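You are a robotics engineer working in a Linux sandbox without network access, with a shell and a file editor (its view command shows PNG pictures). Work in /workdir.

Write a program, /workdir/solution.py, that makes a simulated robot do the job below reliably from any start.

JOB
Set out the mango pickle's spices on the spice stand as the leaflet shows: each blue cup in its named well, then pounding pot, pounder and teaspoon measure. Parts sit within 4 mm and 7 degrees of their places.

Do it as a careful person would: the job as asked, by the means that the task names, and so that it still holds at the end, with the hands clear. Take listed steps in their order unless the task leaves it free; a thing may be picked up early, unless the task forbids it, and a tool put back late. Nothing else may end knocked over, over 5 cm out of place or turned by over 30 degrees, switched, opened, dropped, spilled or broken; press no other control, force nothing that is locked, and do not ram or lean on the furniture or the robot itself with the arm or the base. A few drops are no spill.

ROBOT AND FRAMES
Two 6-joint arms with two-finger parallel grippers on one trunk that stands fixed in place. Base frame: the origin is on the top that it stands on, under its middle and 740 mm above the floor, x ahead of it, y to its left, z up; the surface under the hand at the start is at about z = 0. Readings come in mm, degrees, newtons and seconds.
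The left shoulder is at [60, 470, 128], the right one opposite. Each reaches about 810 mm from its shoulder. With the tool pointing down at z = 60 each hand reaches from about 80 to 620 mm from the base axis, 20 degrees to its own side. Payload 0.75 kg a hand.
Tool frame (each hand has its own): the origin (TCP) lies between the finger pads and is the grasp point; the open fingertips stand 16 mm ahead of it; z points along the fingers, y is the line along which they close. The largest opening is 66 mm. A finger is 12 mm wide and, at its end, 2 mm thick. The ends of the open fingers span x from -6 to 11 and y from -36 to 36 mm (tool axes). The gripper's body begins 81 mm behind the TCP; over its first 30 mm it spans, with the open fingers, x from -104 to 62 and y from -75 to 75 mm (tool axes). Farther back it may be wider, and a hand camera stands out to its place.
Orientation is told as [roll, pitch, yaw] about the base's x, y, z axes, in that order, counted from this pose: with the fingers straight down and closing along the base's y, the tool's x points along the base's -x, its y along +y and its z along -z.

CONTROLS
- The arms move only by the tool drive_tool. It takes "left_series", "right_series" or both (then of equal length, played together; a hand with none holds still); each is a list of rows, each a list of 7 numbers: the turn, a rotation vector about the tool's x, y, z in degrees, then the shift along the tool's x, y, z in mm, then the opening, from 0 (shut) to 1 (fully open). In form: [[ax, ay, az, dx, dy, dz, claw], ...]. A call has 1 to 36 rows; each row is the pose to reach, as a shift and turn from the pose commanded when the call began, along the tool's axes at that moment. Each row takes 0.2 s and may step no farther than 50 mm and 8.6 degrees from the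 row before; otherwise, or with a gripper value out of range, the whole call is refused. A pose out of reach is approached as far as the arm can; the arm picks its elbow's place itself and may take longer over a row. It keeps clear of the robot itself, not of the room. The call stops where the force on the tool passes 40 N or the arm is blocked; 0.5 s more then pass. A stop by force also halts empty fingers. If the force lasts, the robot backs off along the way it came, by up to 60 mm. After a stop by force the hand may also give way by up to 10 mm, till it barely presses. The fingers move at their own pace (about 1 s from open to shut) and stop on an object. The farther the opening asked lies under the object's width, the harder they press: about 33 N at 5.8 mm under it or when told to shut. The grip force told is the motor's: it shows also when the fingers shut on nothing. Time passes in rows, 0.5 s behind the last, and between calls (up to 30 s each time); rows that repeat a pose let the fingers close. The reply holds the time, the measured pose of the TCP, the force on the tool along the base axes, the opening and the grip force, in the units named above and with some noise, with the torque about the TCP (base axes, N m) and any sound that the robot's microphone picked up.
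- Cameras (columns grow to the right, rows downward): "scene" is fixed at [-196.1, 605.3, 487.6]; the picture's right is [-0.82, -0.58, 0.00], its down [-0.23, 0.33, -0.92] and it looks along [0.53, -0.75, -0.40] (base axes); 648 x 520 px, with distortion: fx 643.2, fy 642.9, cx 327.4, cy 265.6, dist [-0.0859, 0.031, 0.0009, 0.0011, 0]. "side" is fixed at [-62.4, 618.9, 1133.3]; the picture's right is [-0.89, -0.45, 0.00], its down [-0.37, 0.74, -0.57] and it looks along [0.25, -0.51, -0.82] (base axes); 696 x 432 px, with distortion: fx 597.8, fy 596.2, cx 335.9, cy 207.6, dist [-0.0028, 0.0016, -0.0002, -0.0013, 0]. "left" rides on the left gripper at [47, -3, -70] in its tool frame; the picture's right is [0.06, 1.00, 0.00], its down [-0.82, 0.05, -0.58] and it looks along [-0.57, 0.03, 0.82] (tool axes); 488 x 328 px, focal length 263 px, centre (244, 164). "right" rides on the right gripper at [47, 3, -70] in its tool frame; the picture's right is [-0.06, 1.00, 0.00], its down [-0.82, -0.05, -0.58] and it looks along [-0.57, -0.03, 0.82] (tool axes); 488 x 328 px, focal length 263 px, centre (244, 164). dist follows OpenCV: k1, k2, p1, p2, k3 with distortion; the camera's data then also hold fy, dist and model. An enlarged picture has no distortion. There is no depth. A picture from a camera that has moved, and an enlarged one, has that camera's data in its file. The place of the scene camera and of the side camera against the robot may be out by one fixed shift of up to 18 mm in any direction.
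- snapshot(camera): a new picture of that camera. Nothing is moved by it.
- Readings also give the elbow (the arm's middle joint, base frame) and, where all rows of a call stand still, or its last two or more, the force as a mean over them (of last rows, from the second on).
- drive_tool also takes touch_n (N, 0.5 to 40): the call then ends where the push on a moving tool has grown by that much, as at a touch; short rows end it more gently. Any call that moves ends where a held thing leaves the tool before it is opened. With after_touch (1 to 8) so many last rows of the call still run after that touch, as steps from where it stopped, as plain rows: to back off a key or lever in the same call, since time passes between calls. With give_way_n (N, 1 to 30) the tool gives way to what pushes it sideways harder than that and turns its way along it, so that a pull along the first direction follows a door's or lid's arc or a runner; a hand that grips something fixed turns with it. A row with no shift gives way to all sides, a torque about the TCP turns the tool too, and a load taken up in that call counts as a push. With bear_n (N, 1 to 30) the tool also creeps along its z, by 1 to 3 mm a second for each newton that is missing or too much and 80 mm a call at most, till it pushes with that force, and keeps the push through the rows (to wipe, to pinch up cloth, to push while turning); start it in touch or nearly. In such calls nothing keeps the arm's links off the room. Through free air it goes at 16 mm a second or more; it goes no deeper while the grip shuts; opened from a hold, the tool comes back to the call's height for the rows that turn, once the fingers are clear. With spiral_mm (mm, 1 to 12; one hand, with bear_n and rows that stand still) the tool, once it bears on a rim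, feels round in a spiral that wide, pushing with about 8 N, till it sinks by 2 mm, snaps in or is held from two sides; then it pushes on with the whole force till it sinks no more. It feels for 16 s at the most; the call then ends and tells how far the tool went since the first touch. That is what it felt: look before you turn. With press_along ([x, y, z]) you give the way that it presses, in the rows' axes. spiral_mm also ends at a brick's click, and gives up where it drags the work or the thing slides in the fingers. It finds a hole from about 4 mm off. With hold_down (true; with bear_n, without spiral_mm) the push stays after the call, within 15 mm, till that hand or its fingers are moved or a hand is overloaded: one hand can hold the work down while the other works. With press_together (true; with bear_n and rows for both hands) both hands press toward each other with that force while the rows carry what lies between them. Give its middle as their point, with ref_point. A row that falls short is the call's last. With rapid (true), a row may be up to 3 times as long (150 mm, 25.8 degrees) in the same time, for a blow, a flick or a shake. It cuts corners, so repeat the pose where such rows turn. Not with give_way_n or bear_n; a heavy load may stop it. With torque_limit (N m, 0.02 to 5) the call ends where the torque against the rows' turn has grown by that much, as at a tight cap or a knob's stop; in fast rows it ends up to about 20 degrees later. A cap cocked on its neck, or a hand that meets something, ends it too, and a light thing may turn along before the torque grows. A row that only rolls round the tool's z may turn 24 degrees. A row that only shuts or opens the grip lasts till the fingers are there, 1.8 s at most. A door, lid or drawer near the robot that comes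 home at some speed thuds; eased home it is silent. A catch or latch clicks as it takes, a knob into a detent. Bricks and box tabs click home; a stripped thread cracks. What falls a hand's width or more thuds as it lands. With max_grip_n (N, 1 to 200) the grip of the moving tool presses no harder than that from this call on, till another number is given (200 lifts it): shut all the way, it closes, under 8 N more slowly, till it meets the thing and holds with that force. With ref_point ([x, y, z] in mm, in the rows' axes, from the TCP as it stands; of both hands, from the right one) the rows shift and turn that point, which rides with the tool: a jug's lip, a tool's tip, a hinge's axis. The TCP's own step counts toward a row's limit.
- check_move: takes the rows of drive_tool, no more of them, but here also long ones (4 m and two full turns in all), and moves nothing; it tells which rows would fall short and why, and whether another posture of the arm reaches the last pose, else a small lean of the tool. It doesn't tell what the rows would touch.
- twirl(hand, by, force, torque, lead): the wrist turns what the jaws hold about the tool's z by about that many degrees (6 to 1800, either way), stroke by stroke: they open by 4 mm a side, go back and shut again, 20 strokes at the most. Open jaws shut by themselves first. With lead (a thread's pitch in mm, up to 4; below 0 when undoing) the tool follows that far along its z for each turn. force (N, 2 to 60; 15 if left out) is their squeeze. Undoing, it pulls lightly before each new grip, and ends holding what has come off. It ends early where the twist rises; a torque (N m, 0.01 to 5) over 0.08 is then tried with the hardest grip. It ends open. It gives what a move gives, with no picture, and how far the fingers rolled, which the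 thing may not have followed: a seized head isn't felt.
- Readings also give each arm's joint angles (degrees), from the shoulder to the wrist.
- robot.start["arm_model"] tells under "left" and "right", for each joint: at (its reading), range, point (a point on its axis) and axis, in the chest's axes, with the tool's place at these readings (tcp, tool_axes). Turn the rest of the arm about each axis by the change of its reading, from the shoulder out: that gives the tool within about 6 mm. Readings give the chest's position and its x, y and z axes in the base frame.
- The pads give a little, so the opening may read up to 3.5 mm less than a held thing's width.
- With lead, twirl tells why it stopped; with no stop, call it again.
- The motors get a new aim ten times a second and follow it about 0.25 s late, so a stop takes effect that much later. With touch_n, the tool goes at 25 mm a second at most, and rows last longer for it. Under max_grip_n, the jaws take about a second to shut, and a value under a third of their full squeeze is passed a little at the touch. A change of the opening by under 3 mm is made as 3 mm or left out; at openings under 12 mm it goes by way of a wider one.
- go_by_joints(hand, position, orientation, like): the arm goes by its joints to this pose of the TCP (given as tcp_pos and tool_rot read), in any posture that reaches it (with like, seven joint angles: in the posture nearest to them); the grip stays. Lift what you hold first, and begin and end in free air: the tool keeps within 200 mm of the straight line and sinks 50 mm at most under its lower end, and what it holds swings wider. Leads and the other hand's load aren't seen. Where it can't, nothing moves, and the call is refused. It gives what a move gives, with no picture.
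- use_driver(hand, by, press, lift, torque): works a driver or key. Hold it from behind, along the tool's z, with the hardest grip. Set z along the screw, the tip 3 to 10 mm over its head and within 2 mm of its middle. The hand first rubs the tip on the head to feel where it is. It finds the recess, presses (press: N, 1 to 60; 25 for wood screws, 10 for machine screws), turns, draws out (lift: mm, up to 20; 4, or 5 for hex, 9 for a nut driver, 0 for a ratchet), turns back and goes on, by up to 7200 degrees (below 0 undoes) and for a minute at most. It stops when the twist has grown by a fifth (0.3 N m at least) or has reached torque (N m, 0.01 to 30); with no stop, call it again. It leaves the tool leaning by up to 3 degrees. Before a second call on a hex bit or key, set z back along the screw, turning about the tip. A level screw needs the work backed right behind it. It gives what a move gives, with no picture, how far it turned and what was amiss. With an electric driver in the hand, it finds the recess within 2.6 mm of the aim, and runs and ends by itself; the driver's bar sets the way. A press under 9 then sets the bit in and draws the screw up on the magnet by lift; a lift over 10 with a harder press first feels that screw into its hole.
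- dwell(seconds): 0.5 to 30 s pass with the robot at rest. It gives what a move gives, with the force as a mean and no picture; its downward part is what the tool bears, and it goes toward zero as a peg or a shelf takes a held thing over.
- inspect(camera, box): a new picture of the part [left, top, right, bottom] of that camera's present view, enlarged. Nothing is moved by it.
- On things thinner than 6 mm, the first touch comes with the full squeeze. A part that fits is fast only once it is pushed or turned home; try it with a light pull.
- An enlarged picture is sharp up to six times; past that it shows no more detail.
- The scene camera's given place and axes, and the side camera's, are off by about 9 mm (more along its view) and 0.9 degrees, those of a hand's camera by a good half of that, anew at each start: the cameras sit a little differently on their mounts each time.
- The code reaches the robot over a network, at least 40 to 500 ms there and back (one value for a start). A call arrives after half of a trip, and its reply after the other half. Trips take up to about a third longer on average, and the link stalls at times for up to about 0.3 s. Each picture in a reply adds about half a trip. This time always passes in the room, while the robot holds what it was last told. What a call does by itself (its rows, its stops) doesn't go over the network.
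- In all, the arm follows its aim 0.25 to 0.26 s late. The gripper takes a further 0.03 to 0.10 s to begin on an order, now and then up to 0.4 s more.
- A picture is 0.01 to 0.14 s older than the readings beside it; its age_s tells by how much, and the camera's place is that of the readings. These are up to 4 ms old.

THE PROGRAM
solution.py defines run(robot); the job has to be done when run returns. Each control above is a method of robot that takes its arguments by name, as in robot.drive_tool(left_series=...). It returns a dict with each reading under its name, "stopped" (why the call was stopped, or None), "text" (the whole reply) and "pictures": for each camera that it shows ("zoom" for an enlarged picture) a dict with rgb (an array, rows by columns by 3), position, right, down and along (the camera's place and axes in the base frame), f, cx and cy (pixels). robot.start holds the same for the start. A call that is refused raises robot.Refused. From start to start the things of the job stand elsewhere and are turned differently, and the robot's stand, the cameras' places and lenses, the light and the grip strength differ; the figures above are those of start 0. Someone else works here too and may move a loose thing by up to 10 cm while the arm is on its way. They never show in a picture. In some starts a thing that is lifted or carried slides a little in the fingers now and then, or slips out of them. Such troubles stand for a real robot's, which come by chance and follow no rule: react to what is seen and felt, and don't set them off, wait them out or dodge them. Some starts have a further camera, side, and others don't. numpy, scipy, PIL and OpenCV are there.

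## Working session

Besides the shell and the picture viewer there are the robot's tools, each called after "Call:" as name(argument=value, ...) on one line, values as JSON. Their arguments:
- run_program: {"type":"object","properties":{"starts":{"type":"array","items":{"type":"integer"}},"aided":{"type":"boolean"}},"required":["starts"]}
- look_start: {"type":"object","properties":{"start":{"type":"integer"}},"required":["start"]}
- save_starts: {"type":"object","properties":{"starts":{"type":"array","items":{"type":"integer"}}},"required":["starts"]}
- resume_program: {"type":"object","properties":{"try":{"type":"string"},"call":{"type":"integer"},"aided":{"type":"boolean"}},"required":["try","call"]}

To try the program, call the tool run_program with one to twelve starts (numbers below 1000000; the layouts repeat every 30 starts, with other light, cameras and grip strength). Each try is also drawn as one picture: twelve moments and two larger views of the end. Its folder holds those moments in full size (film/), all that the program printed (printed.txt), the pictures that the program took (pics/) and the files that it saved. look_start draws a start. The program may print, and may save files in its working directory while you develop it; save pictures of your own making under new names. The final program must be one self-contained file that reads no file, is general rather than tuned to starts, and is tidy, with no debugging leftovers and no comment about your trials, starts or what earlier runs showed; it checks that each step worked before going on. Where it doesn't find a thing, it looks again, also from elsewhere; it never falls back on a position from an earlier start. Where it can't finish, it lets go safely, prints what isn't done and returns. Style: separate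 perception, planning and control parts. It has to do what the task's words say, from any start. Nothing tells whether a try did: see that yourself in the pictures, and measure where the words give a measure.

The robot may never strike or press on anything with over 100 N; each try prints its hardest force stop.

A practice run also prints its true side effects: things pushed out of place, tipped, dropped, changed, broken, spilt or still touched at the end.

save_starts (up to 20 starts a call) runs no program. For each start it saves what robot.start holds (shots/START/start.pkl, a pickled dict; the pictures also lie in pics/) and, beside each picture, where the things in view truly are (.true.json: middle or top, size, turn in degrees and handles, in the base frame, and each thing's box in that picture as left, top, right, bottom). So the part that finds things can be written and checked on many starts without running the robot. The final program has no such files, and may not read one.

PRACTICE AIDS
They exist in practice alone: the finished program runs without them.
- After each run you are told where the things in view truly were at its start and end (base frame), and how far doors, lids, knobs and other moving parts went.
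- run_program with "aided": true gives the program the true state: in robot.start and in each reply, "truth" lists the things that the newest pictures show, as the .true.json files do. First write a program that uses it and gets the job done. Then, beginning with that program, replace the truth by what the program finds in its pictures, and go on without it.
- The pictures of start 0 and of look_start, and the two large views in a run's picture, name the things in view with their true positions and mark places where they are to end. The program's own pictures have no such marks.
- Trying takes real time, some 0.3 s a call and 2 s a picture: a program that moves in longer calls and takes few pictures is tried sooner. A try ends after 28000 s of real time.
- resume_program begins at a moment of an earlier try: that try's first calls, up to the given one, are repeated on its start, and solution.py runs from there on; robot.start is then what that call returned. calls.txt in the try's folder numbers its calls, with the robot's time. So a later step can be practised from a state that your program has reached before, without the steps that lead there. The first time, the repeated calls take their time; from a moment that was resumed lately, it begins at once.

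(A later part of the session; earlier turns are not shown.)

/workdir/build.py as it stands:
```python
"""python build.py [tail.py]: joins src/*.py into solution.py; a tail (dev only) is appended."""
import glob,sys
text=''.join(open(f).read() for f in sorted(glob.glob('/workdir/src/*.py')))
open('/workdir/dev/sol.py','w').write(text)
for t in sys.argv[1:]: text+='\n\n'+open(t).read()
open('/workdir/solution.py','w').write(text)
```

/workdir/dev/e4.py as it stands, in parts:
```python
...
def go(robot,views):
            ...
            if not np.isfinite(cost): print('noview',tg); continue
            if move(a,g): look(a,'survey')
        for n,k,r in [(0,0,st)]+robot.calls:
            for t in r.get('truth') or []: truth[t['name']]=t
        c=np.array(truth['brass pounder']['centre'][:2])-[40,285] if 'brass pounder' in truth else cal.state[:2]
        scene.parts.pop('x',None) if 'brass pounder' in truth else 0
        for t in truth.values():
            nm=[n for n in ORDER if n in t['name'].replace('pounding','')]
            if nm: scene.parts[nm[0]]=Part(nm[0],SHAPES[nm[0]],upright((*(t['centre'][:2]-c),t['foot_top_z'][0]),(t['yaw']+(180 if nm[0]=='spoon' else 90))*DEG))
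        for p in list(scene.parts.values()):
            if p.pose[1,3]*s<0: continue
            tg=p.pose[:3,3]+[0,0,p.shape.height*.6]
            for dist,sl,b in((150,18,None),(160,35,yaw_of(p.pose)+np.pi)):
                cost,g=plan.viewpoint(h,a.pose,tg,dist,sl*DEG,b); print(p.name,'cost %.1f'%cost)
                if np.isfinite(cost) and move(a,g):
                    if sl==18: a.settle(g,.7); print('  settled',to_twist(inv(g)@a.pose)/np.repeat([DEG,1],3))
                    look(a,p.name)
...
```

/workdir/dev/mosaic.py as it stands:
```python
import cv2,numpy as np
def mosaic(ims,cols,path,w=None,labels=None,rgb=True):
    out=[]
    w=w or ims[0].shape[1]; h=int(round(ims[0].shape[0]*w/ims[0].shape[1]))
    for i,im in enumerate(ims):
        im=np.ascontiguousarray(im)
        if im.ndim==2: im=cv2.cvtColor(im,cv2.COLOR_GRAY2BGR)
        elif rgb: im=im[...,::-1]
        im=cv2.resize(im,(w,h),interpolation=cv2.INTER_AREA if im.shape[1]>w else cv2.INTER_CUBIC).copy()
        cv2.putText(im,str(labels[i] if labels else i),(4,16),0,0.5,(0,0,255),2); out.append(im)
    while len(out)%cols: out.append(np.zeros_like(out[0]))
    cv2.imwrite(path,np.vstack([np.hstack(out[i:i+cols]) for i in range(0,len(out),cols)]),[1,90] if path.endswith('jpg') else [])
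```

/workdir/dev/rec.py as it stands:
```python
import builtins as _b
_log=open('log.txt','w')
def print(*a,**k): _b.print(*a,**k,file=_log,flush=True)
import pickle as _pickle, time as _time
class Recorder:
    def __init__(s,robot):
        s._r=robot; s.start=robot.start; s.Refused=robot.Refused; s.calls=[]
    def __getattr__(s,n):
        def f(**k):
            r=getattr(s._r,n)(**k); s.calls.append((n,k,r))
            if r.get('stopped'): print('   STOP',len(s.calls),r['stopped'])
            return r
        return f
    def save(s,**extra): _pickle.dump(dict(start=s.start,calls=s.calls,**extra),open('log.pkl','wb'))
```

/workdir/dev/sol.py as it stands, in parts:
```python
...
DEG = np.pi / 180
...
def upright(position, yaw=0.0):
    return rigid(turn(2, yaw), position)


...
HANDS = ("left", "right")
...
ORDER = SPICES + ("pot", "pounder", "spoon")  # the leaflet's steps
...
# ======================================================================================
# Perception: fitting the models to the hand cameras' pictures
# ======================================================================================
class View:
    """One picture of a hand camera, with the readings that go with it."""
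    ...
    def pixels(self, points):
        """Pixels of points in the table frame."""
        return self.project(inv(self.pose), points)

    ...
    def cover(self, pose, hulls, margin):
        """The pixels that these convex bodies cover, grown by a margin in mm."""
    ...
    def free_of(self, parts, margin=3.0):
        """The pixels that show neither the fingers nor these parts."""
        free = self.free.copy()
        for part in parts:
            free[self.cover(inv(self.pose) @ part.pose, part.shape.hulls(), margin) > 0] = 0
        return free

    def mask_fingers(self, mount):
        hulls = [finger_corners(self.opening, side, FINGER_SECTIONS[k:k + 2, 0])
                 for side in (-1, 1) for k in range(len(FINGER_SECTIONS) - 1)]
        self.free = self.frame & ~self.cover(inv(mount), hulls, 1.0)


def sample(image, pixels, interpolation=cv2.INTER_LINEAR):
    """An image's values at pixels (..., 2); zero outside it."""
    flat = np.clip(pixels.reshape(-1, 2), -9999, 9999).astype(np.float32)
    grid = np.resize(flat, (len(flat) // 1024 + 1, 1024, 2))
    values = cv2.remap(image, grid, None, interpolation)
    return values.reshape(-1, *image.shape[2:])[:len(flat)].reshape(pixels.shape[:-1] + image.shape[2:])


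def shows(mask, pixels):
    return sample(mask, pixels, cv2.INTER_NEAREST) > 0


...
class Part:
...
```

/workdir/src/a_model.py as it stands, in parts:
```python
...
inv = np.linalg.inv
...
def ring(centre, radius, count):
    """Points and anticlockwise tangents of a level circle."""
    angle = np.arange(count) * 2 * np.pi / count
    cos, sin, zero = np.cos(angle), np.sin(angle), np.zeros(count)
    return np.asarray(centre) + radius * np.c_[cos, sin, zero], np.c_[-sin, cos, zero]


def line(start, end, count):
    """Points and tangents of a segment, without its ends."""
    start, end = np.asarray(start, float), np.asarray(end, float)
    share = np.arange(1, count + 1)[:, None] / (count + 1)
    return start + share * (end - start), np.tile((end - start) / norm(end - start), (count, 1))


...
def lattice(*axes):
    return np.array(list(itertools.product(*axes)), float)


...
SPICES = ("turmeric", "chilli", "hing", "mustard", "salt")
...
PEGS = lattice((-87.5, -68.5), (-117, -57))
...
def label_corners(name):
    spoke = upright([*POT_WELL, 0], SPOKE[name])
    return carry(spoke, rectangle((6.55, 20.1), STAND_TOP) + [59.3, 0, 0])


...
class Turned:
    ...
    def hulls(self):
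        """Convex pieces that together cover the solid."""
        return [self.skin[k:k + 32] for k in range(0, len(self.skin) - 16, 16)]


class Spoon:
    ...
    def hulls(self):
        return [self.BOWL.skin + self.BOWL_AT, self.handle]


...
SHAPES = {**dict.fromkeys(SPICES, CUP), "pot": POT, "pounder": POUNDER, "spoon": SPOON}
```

Call:
run_program(starts=[2,20,26,44,71,109], aided=true)

```text
start 2: the program ran to its end; ended at 178 s after 86 calls; force stops 0; side effects: none; picture: runs/011_start2/film.png
truly, at the start (base frame, mm): turmeric cup middle [277.0, -230.0, 26.0], turned 162.0 degrees; chilli cup middle [285.0, -309.0, 26.0], turned -101.0 degrees; hing cup middle [261.0, 261.0, 26.0], turned -86.0 degrees; mustard cup middle [353.0, 182.0, 26.0], turned -29.0 degrees; salt cup middle [208.0, 183.0, 26.0], turned -74.0 degrees; brass pounding pot middle [165.0, -321.0, 33.0], turned 146.0 degrees; brass pounder middle [320.0, 268.0, 61.0], turned -90.0 degrees; teaspoon measure middle [376.0, -262.0, 16.0], turned -90.0 degrees; spice stand middle [280.0, -17.0, 29.0], turned -90.0 degrees; spice work board middle [280.0, -17.0, 14.0], turned -90.0 degrees; spice stand leaflet middle [541.0, 18.0, 133.0], turned -95.0 degrees
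truly, at the end (base frame, mm): turmeric cup middle [277.0, -230.0, 26.0], turned 162.0 degrees; chilli cup middle [285.0, -309.0, 26.0], turned -101.0 degrees; hing cup middle [261.0, 261.0, 26.0], turned -86.0 degrees; mustard cup middle [353.0, 182.0, 26.0], turned -29.0 degrees; salt cup middle [208.0, 183.0, 26.0], turned -74.0 degrees; brass pounding pot middle [165.0, -321.0, 33.0], turned 146.0 degrees; brass pounder middle [320.0, 268.0, 61.0], turned -90.0 degrees; teaspoon measure middle [376.0, -262.0, 16.0], turned -90.0 degrees

start 20: the program ran to its end; ended at 150 s after 73 calls; force stops 0; side effects: none; picture: runs/011_start20/film.png
truly, at the start (base frame, mm): turmeric cup middle [66.0, -316.0, 26.0], turned -142.0 degrees; chilli cup middle [154.0, -305.0, 26.0], turned -156.0 degrees; hing cup middle [296.0, 276.0, 26.0], turned -139.0 degrees; mustard cup middle [192.0, 183.0, 26.0], turned -83.0 degrees; salt cup middle [75.0, 164.0, 26.0], turned -153.0 degrees; brass pounding pot middle [200.0, -222.0, 33.0], turned -90.0 degrees; brass pounder middle [220.0, 268.0, 61.0], turned -90.0 degrees; teaspoon measure middle [276.0, -262.0, 16.0], turned -90.0 degrees; spice stand leaflet middle [452.0, -13.0, 133.0], turned -91.0 degrees; spice stand middle [180.0, -17.0, 29.0], turned -90.0 degrees; spice work board middle [180.0, -17.0, 14.0], turned -90.0 degrees
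truly, at the end (base frame, mm): turmeric cup middle [66.0, -316.0, 26.0], turned -142.0 degrees; chilli cup middle [154.0, -305.0, 26.0], turned -156.0 degrees; hing cup middle [296.0, 276.0, 26.0], turned -139.0 degrees; mustard cup middle [192.0, 183.0, 26.0], turned -83.0 degrees; salt cup middle [75.0, 164.0, 26.0], turned -153.0 degrees; brass pounding pot middle [200.0, -222.0, 33.0], turned -90.0 degrees; brass pounder middle [220.0, 268.0, 61.0], turned -90.0 degrees; teaspoon measure middle [276.0, -262.0, 16.0], turned -90.0 degrees

start 26: the program ran to its end; ended at 165 s after 77 calls; force stops 0; side effects: none; picture: runs/011_start26/film.png
truly, at the start (base frame, mm): turmeric cup middle [173.0, -313.0, 26.0], turned -129.0 degrees; chilli cup middle [80.0, -308.0, 26.0], turned -57.0 degrees; hing cup middle [132.0, 264.0, 26.0], turned -38.0 degrees; mustard cup middle [289.0, 256.0, 26.0], turned -143.0 degrees; salt cup middle [108.0, 183.0, 26.0], turned -74.0 degrees; brass pounding pot middle [131.0, -223.0, 33.0], turned 61.0 degrees; brass pounder middle [220.0, 268.0, 61.0], turned -90.0 degrees; teaspoon measure middle [276.0, -261.0, 16.0], turned -90.0 degrees; spice stand leaflet middle [465.0, -6.0, 133.0], turned -92.0 degrees; spice stand middle [180.0, -17.0, 29.0], turned -90.0 degrees; spice work board middle [180.0, -17.0, 14.0], turned -90.0 degrees
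truly, at the end (base frame, mm): turmeric cup middle [173.0, -313.0, 26.0], turned -129.0 degrees; chilli cup middle [80.0, -308.0, 26.0], turned -57.0 degrees; hing cup middle [182.0, 237.0, 26.0], turned -42.0 degrees; mustard cup middle [289.0, 256.0, 26.0], turned -143.0 degrees; salt cup middle [108.0, 183.0, 26.0], turned -74.0 degrees; brass pounding pot middle [131.0, -223.0, 33.0], turned 61.0 degrees; brass pounder middle [220.0, 268.0, 61.0], turned -90.0 degrees; teaspoon measure middle [276.0, -261.0, 16.0], turned -90.0 degrees

start 44: the program ran to its end; ended at 189 s after 93 calls; force stops 0; side effects: none; picture: runs/011_start44/film.png
truly, at the start (base frame, mm): turmeric cup middle [214.0, -259.0, 26.0], turned -57.0 degrees; chilli cup middle [274.0, -355.0, 26.0], turned -169.0 degrees; hing cup middle [343.0, 137.0, 26.0], turned -116.0 degrees; mustard cup middle [437.0, 226.0, 26.0], turned 108.0 degrees; salt cup middle [258.0, 133.0, 26.0], turned -74.0 degrees; brass pounding pot middle [350.0, -272.0, 33.0], turned -90.0 degrees; brass pounder middle [370.0, 218.0, 61.0], turned -90.0 degrees; teaspoon measure middle [426.0, -311.0, 16.0], turned -90.0 degrees; spice stand middle [330.0, -67.0, 29.0], turned -90.0 degrees; spice work board middle [330.0, -67.0, 14.0], turned -90.0 degrees; spice stand leaflet middle [591.0, 51.0, 133.0], turned -92.0 degrees
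truly, at the end (base frame, mm): turmeric cup middle [214.0, -259.0, 26.0], turned -57.0 degrees; chilli cup middle [274.0, -355.0, 26.0], turned -169.0 degrees; hing cup middle [343.0, 137.0, 26.0], turned -116.0 degrees; mustard cup middle [437.0, 226.0, 26.0], turned 108.0 degrees; salt cup middle [258.0, 133.0, 26.0], turned -74.0 degrees; brass pounding pot middle [350.0, -272.0, 33.0], turned -90.0 degrees; brass pounder middle [370.0, 218.0, 61.0], turned -90.0 degrees; teaspoon measure middle [426.0, -311.0, 16.0], turned -90.0 degrees; spice stand middle [330.0, -67.0, 29.0], turned -90.0 degrees; spice work board middle [330.0, -67.0, 14.0], turned -90.0 degrees

start 71: the program ran to its end; ended at 156 s after 77 calls; force stops 0; side effects: none; picture: runs/011_start71/film.png
truly, at the start (base frame, mm): turmeric cup middle [101.0, -278.0, 26.0], turned -135.0 degrees; chilli cup middle [204.0, -300.0, 26.0], turned -170.0 degrees; hing cup middle [70.0, 268.0, 26.0], turned -115.0 degrees; mustard cup middle [235.0, 193.0, 26.0], turned 72.0 degrees; salt cup middle [75.0, 181.0, 26.0], turned 120.0 degrees; brass pounding pot middle [200.0, -222.0, 33.0], turned -90.0 degrees; brass pounder middle [220.0, 268.0, 61.0], turned -90.0 degrees; teaspoon measure middle [276.0, -262.0, 16.0], turned -90.0 degrees
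truly, at the end (base frame, mm): turmeric cup middle [101.0, -278.0, 26.0], turned -135.0 degrees; chilli cup middle [204.0, -300.0, 26.0], turned -170.0 degrees; hing cup middle [70.0, 268.0, 26.0], turned -115.0 degrees; mustard cup middle [235.0, 193.0, 26.0], turned 72.0 degrees; salt cup middle [75.0, 181.0, 26.0], turned 120.0 degrees; brass pounding pot middle [200.0, -222.0, 33.0], turned -90.0 degrees; brass pounder middle [220.0, 268.0, 61.0], turned -90.0 degrees; teaspoon measure middle [276.0, -262.0, 16.0], turned -90.0 degrees

start 109: the program ran to its end; ended at 188 s after 81 calls; force stops 0; side effects: none; picture: runs/011_start109/film.png
truly, at the start (base frame, mm): turmeric cup middle [69.0, -311.0, 26.0], turned 58.0 degrees; chilli cup middle [185.0, -309.0, 26.0], turned -101.0 degrees; hing cup middle [108.0, 268.0, 26.0], turned -92.0 degrees; mustard cup middle [236.0, 208.0, 26.0], turned 88.0 degrees; salt cup middle [108.0, 183.0, 26.0], turned -74.0 degrees; brass pounding pot middle [160.0, -217.0, 33.0], turned 36.0 degrees; brass pounder middle [220.0, 268.0, 61.0], turned -90.0 degrees; teaspoon measure middle [276.0, -262.0, 16.0], turned -90.0 degrees; spice stand leaflet middle [440.0, 86.0, 133.0], turned -94.0 degrees
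truly, at the end (base frame, mm): turmeric cup middle [69.0, -311.0, 26.0], turned 58.0 degrees; chilli cup middle [185.0, -309.0, 26.0], turned -101.0 degrees; hing cup middle [108.0, 268.0, 26.0], turned -92.0 degrees; mustard cup middle [236.0, 208.0, 26.0], turned 88.0 degrees; salt cup middle [108.0, 183.0, 26.0], turned -74.0 degrees; brass pounding pot middle [160.0, -217.0, 33.0], turned 36.0 degrees; brass pounder middle [220.0, 268.0, 61.0], turned -90.0 degrees; teaspoon measure middle [276.0, -262.0, 16.0], turned -90.0 degrees; spice stand leaflet middle [440.0, 86.0, 133.0], turned -94.0 degrees
```

```bash
cd /workdir; grep "no route\|STOP\|noview\|False doubt [0-9][0-9]\|mount False" runs/011_start*/log.txt
```

```text
(no output)
```

```bash
cd /workdir/dev; cat > data.py <<'E'
from sol import *
import pickle,glob,time,sys
from mosaic import mosaic
np.set_printoptions(linewidth=220,suppress=True,precision=2)
RUNS=['007_start0']+[f'010_start{s}' for s in(1,3,5,7)]+[f'011_start{s}' for s in(2,20,26,44,71,109)]
def short(n):
    r=[k for k in ORDER if k in n.replace('pounding','')]; return r[0] if r else None
def true_pose(t,c):
    n=short(t['name']); return upright((*(np.array(t['centre'][:2])-c),t['foot_top_z'][0]),(t['yaw']+(180 if n=='spoon' else 90))*DEG)
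def load(run):
    D=pickle.load(open(f'../runs/{run}/log.pkl','rb')); alls=[t for _,_,r in [(0,0,D['start'])]+D['calls'] for t in r.get('truth') or []]
    c=np.array([t for t in alls if t['name']=='brass pounder'][0]['centre'][:2])-[40,285]
    truth={}
    for t in alls[::-1]:
        if short(t['name']): truth[short(t['name'])]=true_pose(t,c)
    out=[]
    for d in D['views']:
        r=D['calls'][d['call']][2]; p=r['pictures'][d['hand']]; v=View(d['hand'],p,d['reading'],d['opening']); v.pose=d['pose']; v.mask_fingers(d['mount'])
        for t in r['truth']:
            if short(t['name']): truth[short(t['name'])]=true_pose(t,c)
        v.truth=dict(truth); v.tag=d['tag']; v.raw=p['rgb']; v.ok=d['ok']; out.append(v)
    return out
def dots(im,uv,col,k=1,r=1):
    for u in uv:
        if abs(u).max()<2000: cv2.circle(im,tuple(np.round((u+.5)*k-.5).astype(int)),r,col,-1)
E
cat > t3.py <<'E'
from data import *
ims=[];lab=[]
for run in RUNS[1:]:
    V=load(run)
    for h in HANDS:
        v=[v for v in V if v.hand==h and v.tag=='survey'][-2]; ims.append(v.raw); lab.append(run)
mosaic(ims,4,'../view/a.jpg',488,lab)
E
python t3.py
```

```text
(no output)
```

View /workdir/view/a.jpg

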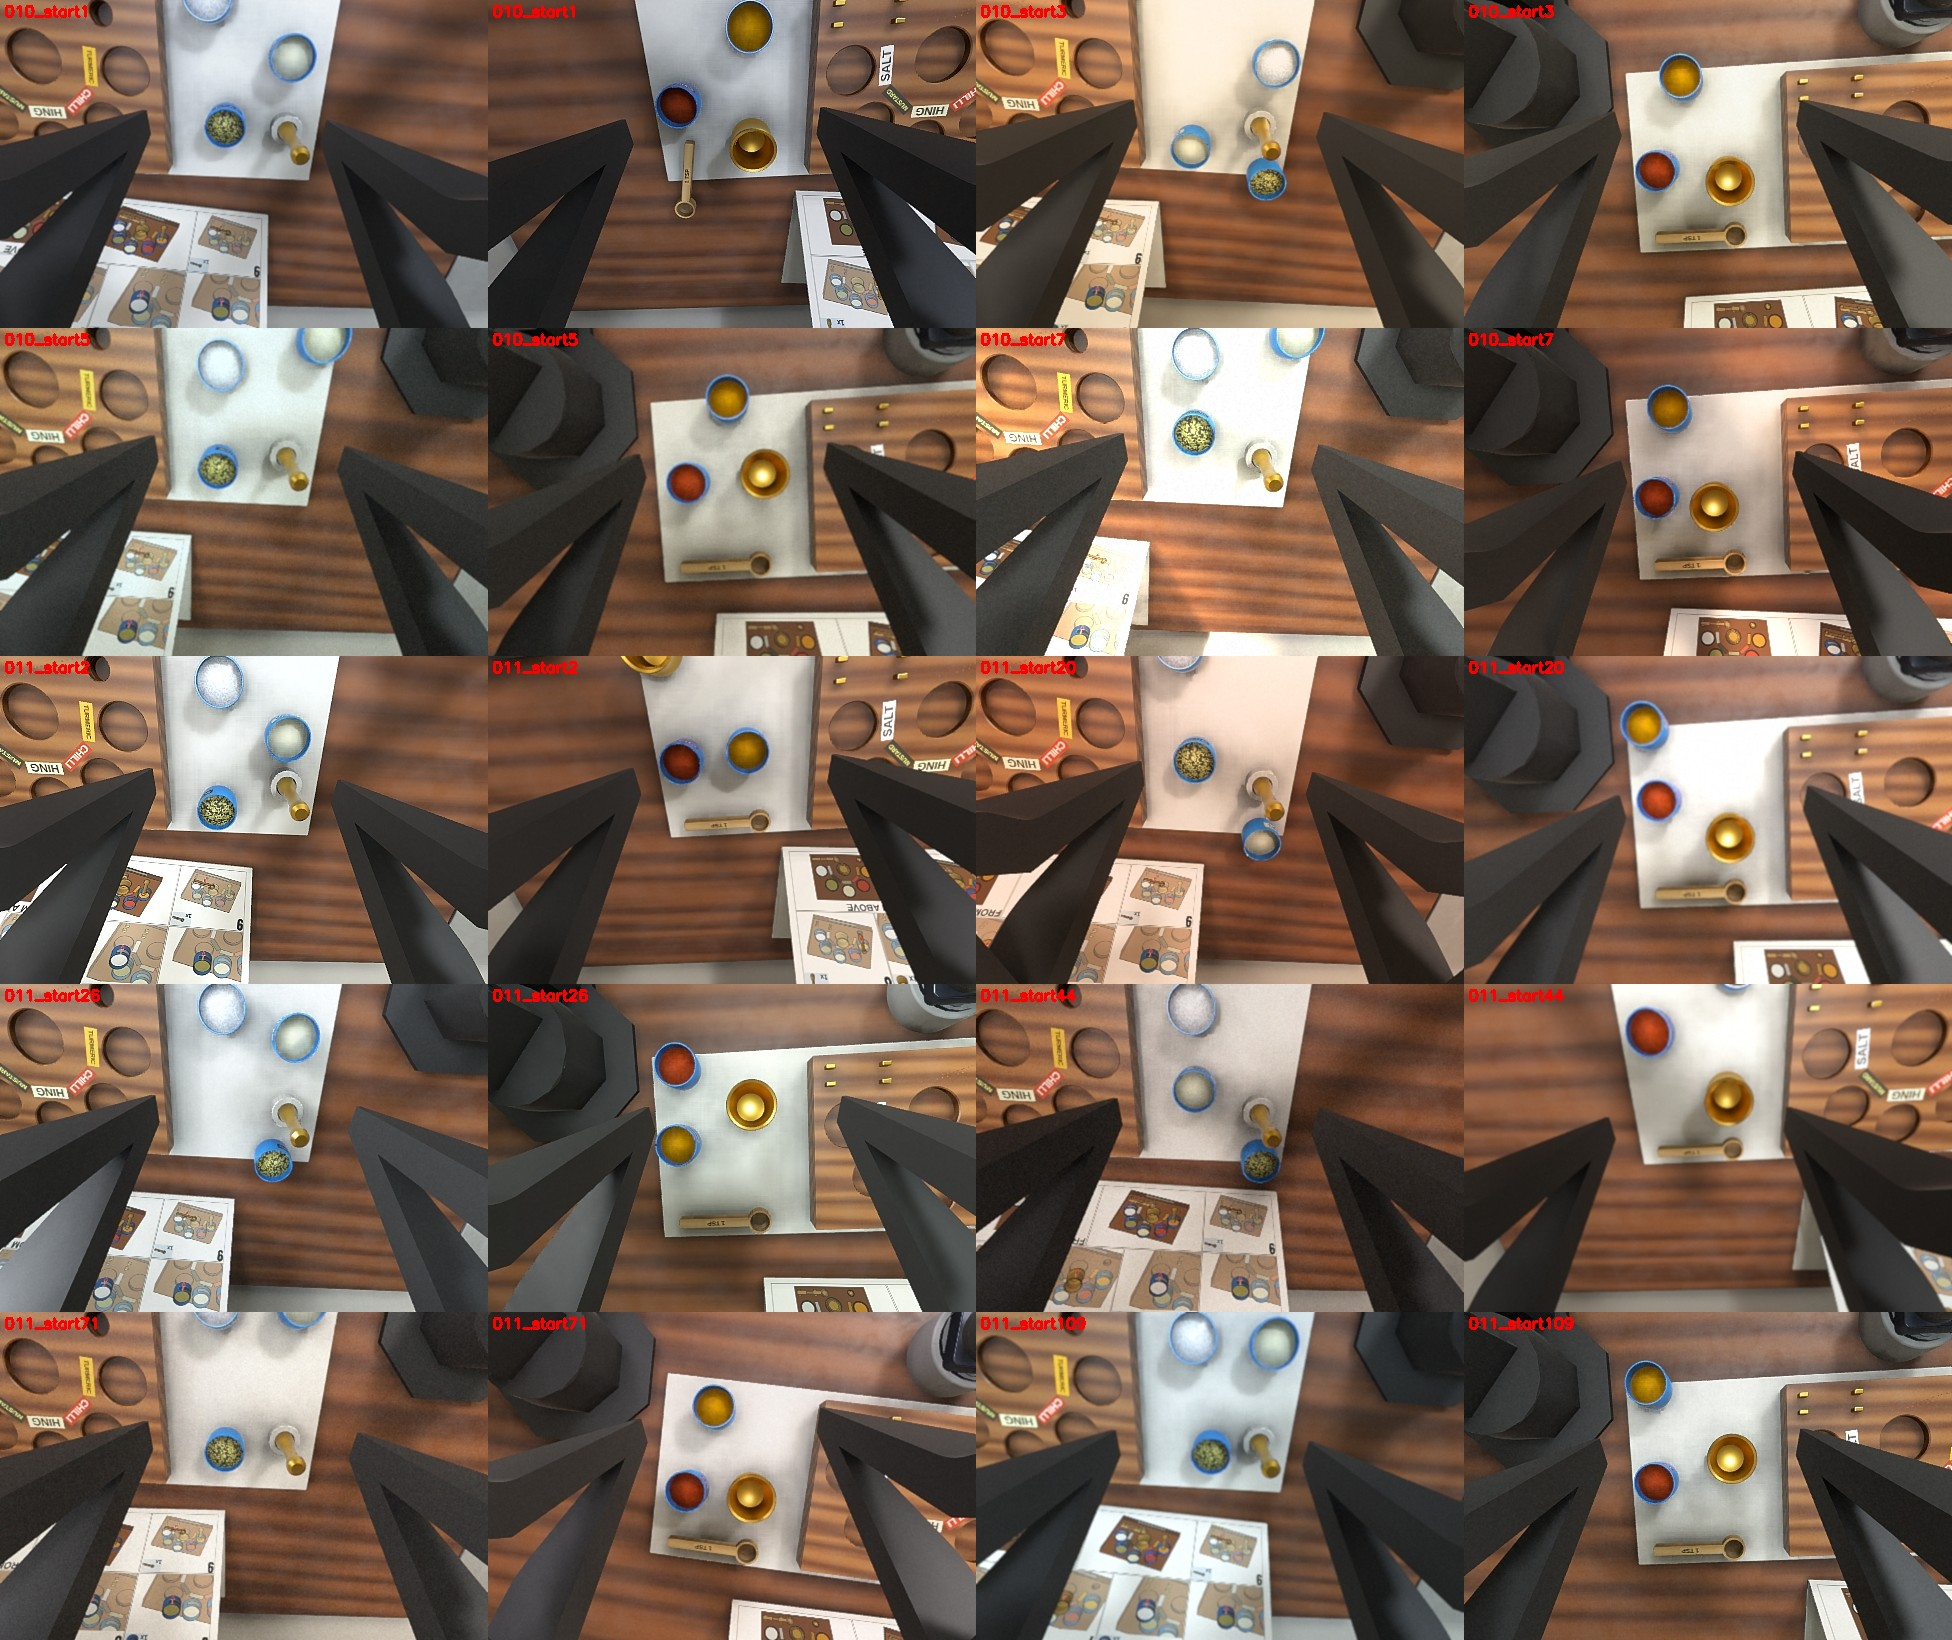

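```bash
cd /workdir/dev; cat > t4.py <<'E'
from data import *
BP=lattice(np.arange(-112,113,8),np.r_[np.arange(-322,-150,8),np.arange(154,323,8)],(8,))
def wb(v):
    px=v.pixels(BP); c=sample(v.rgb,px)[shows(v.free,px)]; c=c[(c.max(1)<245)&(c.min(1)>90)&(c.min(1)>.75*c.max(1))]
    return c/c.mean(1,keepdims=True)
cls={}; 
for run in RUNS:
    V=load(run)
    for h in HANDS:
        W=[wb(v) for v in V if v.hand==h]; w=np.median(np.vstack(W),0); print(run,h,w,'sd',np.std([np.median(x,0) for x in W if len(x)>60],0),end='; ')
        for v in V:
            if v.hand!=h: continue
            P={n:Part(n,SHAPES[n],p) for n,p in v.truth.items()}; im=v.rgb/w.astype(np.float32)
            def add(k,m):
                c=im[m>0]
                if len(c): cls.setdefault(k,[]).append(c[np.random.randint(len(c),size=60)])
            fr=v.free_of(P.values(),5); T=inv(v.pose)
            if v.ok:
                px=v.pixels(lattice(np.arange(-95,96,10),np.arange(-125,126,10),(38,))); m=np.zeros_like(fr); dots(m,px,1); add('stand',m&fr&~v.cover(T,[label_corners(n) for n in SPICES]+[np.c_[PEGS,[44]*4]],6))
            px=v.pixels(lattice(np.arange(-160,160,10),np.r_[np.arange(-400,-345,10),np.arange(345,400,10)],(0,))); m=np.zeros_like(fr); dots(m,px,1); add('table',m&fr)
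            px=v.pixels(BP); m=np.zeros_like(fr); dots(m,px,1); add('board',m&fr)
            if v.tag in P:
                p=P[v.tag]; m=v.cover(T@p.pose,p.shape.hulls()[3*(v.tag=='pounder'):],0); m=cv2.erode(m,np.ones((9,9),np.uint8))&v.free_of([q for q in P.values() if q is not p],3)
                if v.tag in SPICES:
                    c=v.cover(T@p.pose,[ring((0,0,36),25,20)[0]],1); l=v.cover(T@p.pose,[np.vstack([ring((0,0,z),25,20)[0][7:14] for z in(16,36)])],2)
                    add('cup',m&~c&~l); add(v.tag,v.cover(T@p.pose,[ring((0,0,28),9,20)[0]],0)&cv2.erode(c,np.ones((11,11),np.uint8))&v.free)
                else: add(v.tag,m)
    print()
im=np.full((900,1400,3),255,np.uint8); cols=dict(stand=(150,80,30),table=(200,120,120),board=(150,150,150),cup=(0,0,255),pot=(200,160,0),pounder=(120,120,0),spoon=(0,200,0),turmeric=(255,220,0),chilli=(255,0,0),hing=(0,200,200),mustard=(0,90,0),salt=(200,0,200))
for k,c in cls.items():
    c=np.vstack(c); l=np.log(c+8); u,w=l[:,0]-l[:,1],l[:,1]-l[:,2]; print(k,len(c),'u',np.percentile(u,[2,20,50,80,98]),'v',np.percentile(w,[2,20,50,80,98]),'G',np.percentile(c[:,1],[2,50,98]).round())
    i=np.random.randint(len(c),size=1500); dots(im,np.c_[400+w[i]*400,550-u[i]*400],cols[k])
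for t in np.arange(-1,2.6,.25): cv2.line(im,(int(400+t*400),0),(int(400+t*400),900),(220,220,220)); cv2.line(im,(0,int(550-t*400)),(1400,int(550-t*400)),(220,220,220))
cv2.imwrite('../view/a.png',cv2.resize(im,None,fx=.75,fy=.75,interpolation=cv2.INTER_AREA)[...,::-1])
E
python t4.py
```

```text
007_start0 left [1.03 1.   0.97] sd [0.   0.   0.01]; 007_start0 right [1.03 1.01 0.96] sd [0. 0. 0.]; 
010_start1 left [0.97 1.   1.03] sd [0.01 0.   0.01]; 010_start1 right [0.97 1.   1.03] sd [0. 0. 0.]; 
010_start3 left [1.1  1.02 0.89] sd [0.02 0.   0.02]; 010_start3 right [1.05 1.02 0.92] sd [0.01 0.   0.01]; 
010_start5 left [0.98 1.03 0.99] sd [0.   0.   0.01]; 010_start5 right [1.04 1.02 0.94] sd [0. 0. 0.]; 
010_start7 left [1.03 1.02 0.95] sd [0.01 0.01 0.01]; 010_start7 right [1.09 1.   0.91] sd [0.01 0.01 0.01]; 
011_start2 left [1.   1.01 0.99] sd [0. 0. 0.]; 011_start2 right [1.04 1.01 0.96] sd [0. 0. 0.]; 
011_start20 left [1.13 0.99 0.88] sd [0. 0. 0.]; 011_start20 right [1.03 1.   0.96] sd [0.01 0.   0.01]; 
011_start26 left [0.98 1.01 1.01] sd [0. 0. 0.]; 011_start26 right [1.   1.03 0.98] sd [0. 0. 0.]; 
011_start44 left [1.06 1.   0.95] sd [0.01 0.   0.01]; 011_start44 right [1.03 1.01 0.96] sd [0.01 0.   0.01]; 
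011_start71 left [1.03 1.01 0.96] sd [0. 0. 0.]; 011_start71 right [1.04 1.   0.96] sd [0.   0.   0.01]; 
011_start109 left [0.96 1.02 1.02] sd [0. 0. 0.]; 011_start109 right [1.   1.02 0.98] sd [0. 0. 0.]; 
table 15420 u [-0.02  0.3   0.35  0.37  0.41] v [-0.04  0.16  0.24  0.29  0.35] G [ 37.  77. 139.]
board 17700 u [-0.03 -0.01  0.    0.01  0.33] v [-0.07 -0.01 -0.    0.02  0.34] G [100. 202. 251.]
stand 8700 u [0.18 0.27 0.33 0.37 0.49] v [0.07 0.2  0.3  0.37 0.54] G [ 29. 105. 170.]
cup 4680 u [-0.96 -0.67 -0.55 -0.39 -0.23] v [-0.5  -0.45 -0.41 -0.34 -0.25] G [ 64. 113. 187.]
hing 1320 u [-0.03 -0.02 -0.01 -0.    0.02] v [-0.07  0.07  0.09  0.1   0.11] G [153. 198. 250.]
mustard 1320 u [-0.02  0.    0.02  0.03  0.07] v [0.05 0.25 0.35 0.43 0.56] G [ 57. 135. 213.]
salt 1320 u [-0.06 -0.02 -0.01 -0.01  0.03] v [-0.07 -0.05 -0.04 -0.02  0.01] G [171. 229. 252.]
pounder 1320 u [0.05 0.17 0.22 0.25 0.29] v [0.16 0.52 0.79 0.93 1.06] G [ 62. 119. 230.]
turmeric 1320 u [0.3  0.32 0.33 0.35 0.36] v [1.79 2.02 2.28 2.52 2.8 ] G [ 63. 103. 151.]
chilli 1320 u [0.84 0.87 0.89 0.91 0.95] v [0.55 0.61 0.69 0.78 0.9 ] G [27. 49. 71.]
pot 1320 u [0.14 0.25 0.47 0.61 0.71] v [0.45 0.89 1.36 1.81 2.17] G [ 21.  63. 176.]
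spoon 1320 u [0.14 0.16 0.18 0.22 0.35] v [0.22 0.31 0.35 0.4  0.62] G [ 33. 124. 198.]
```

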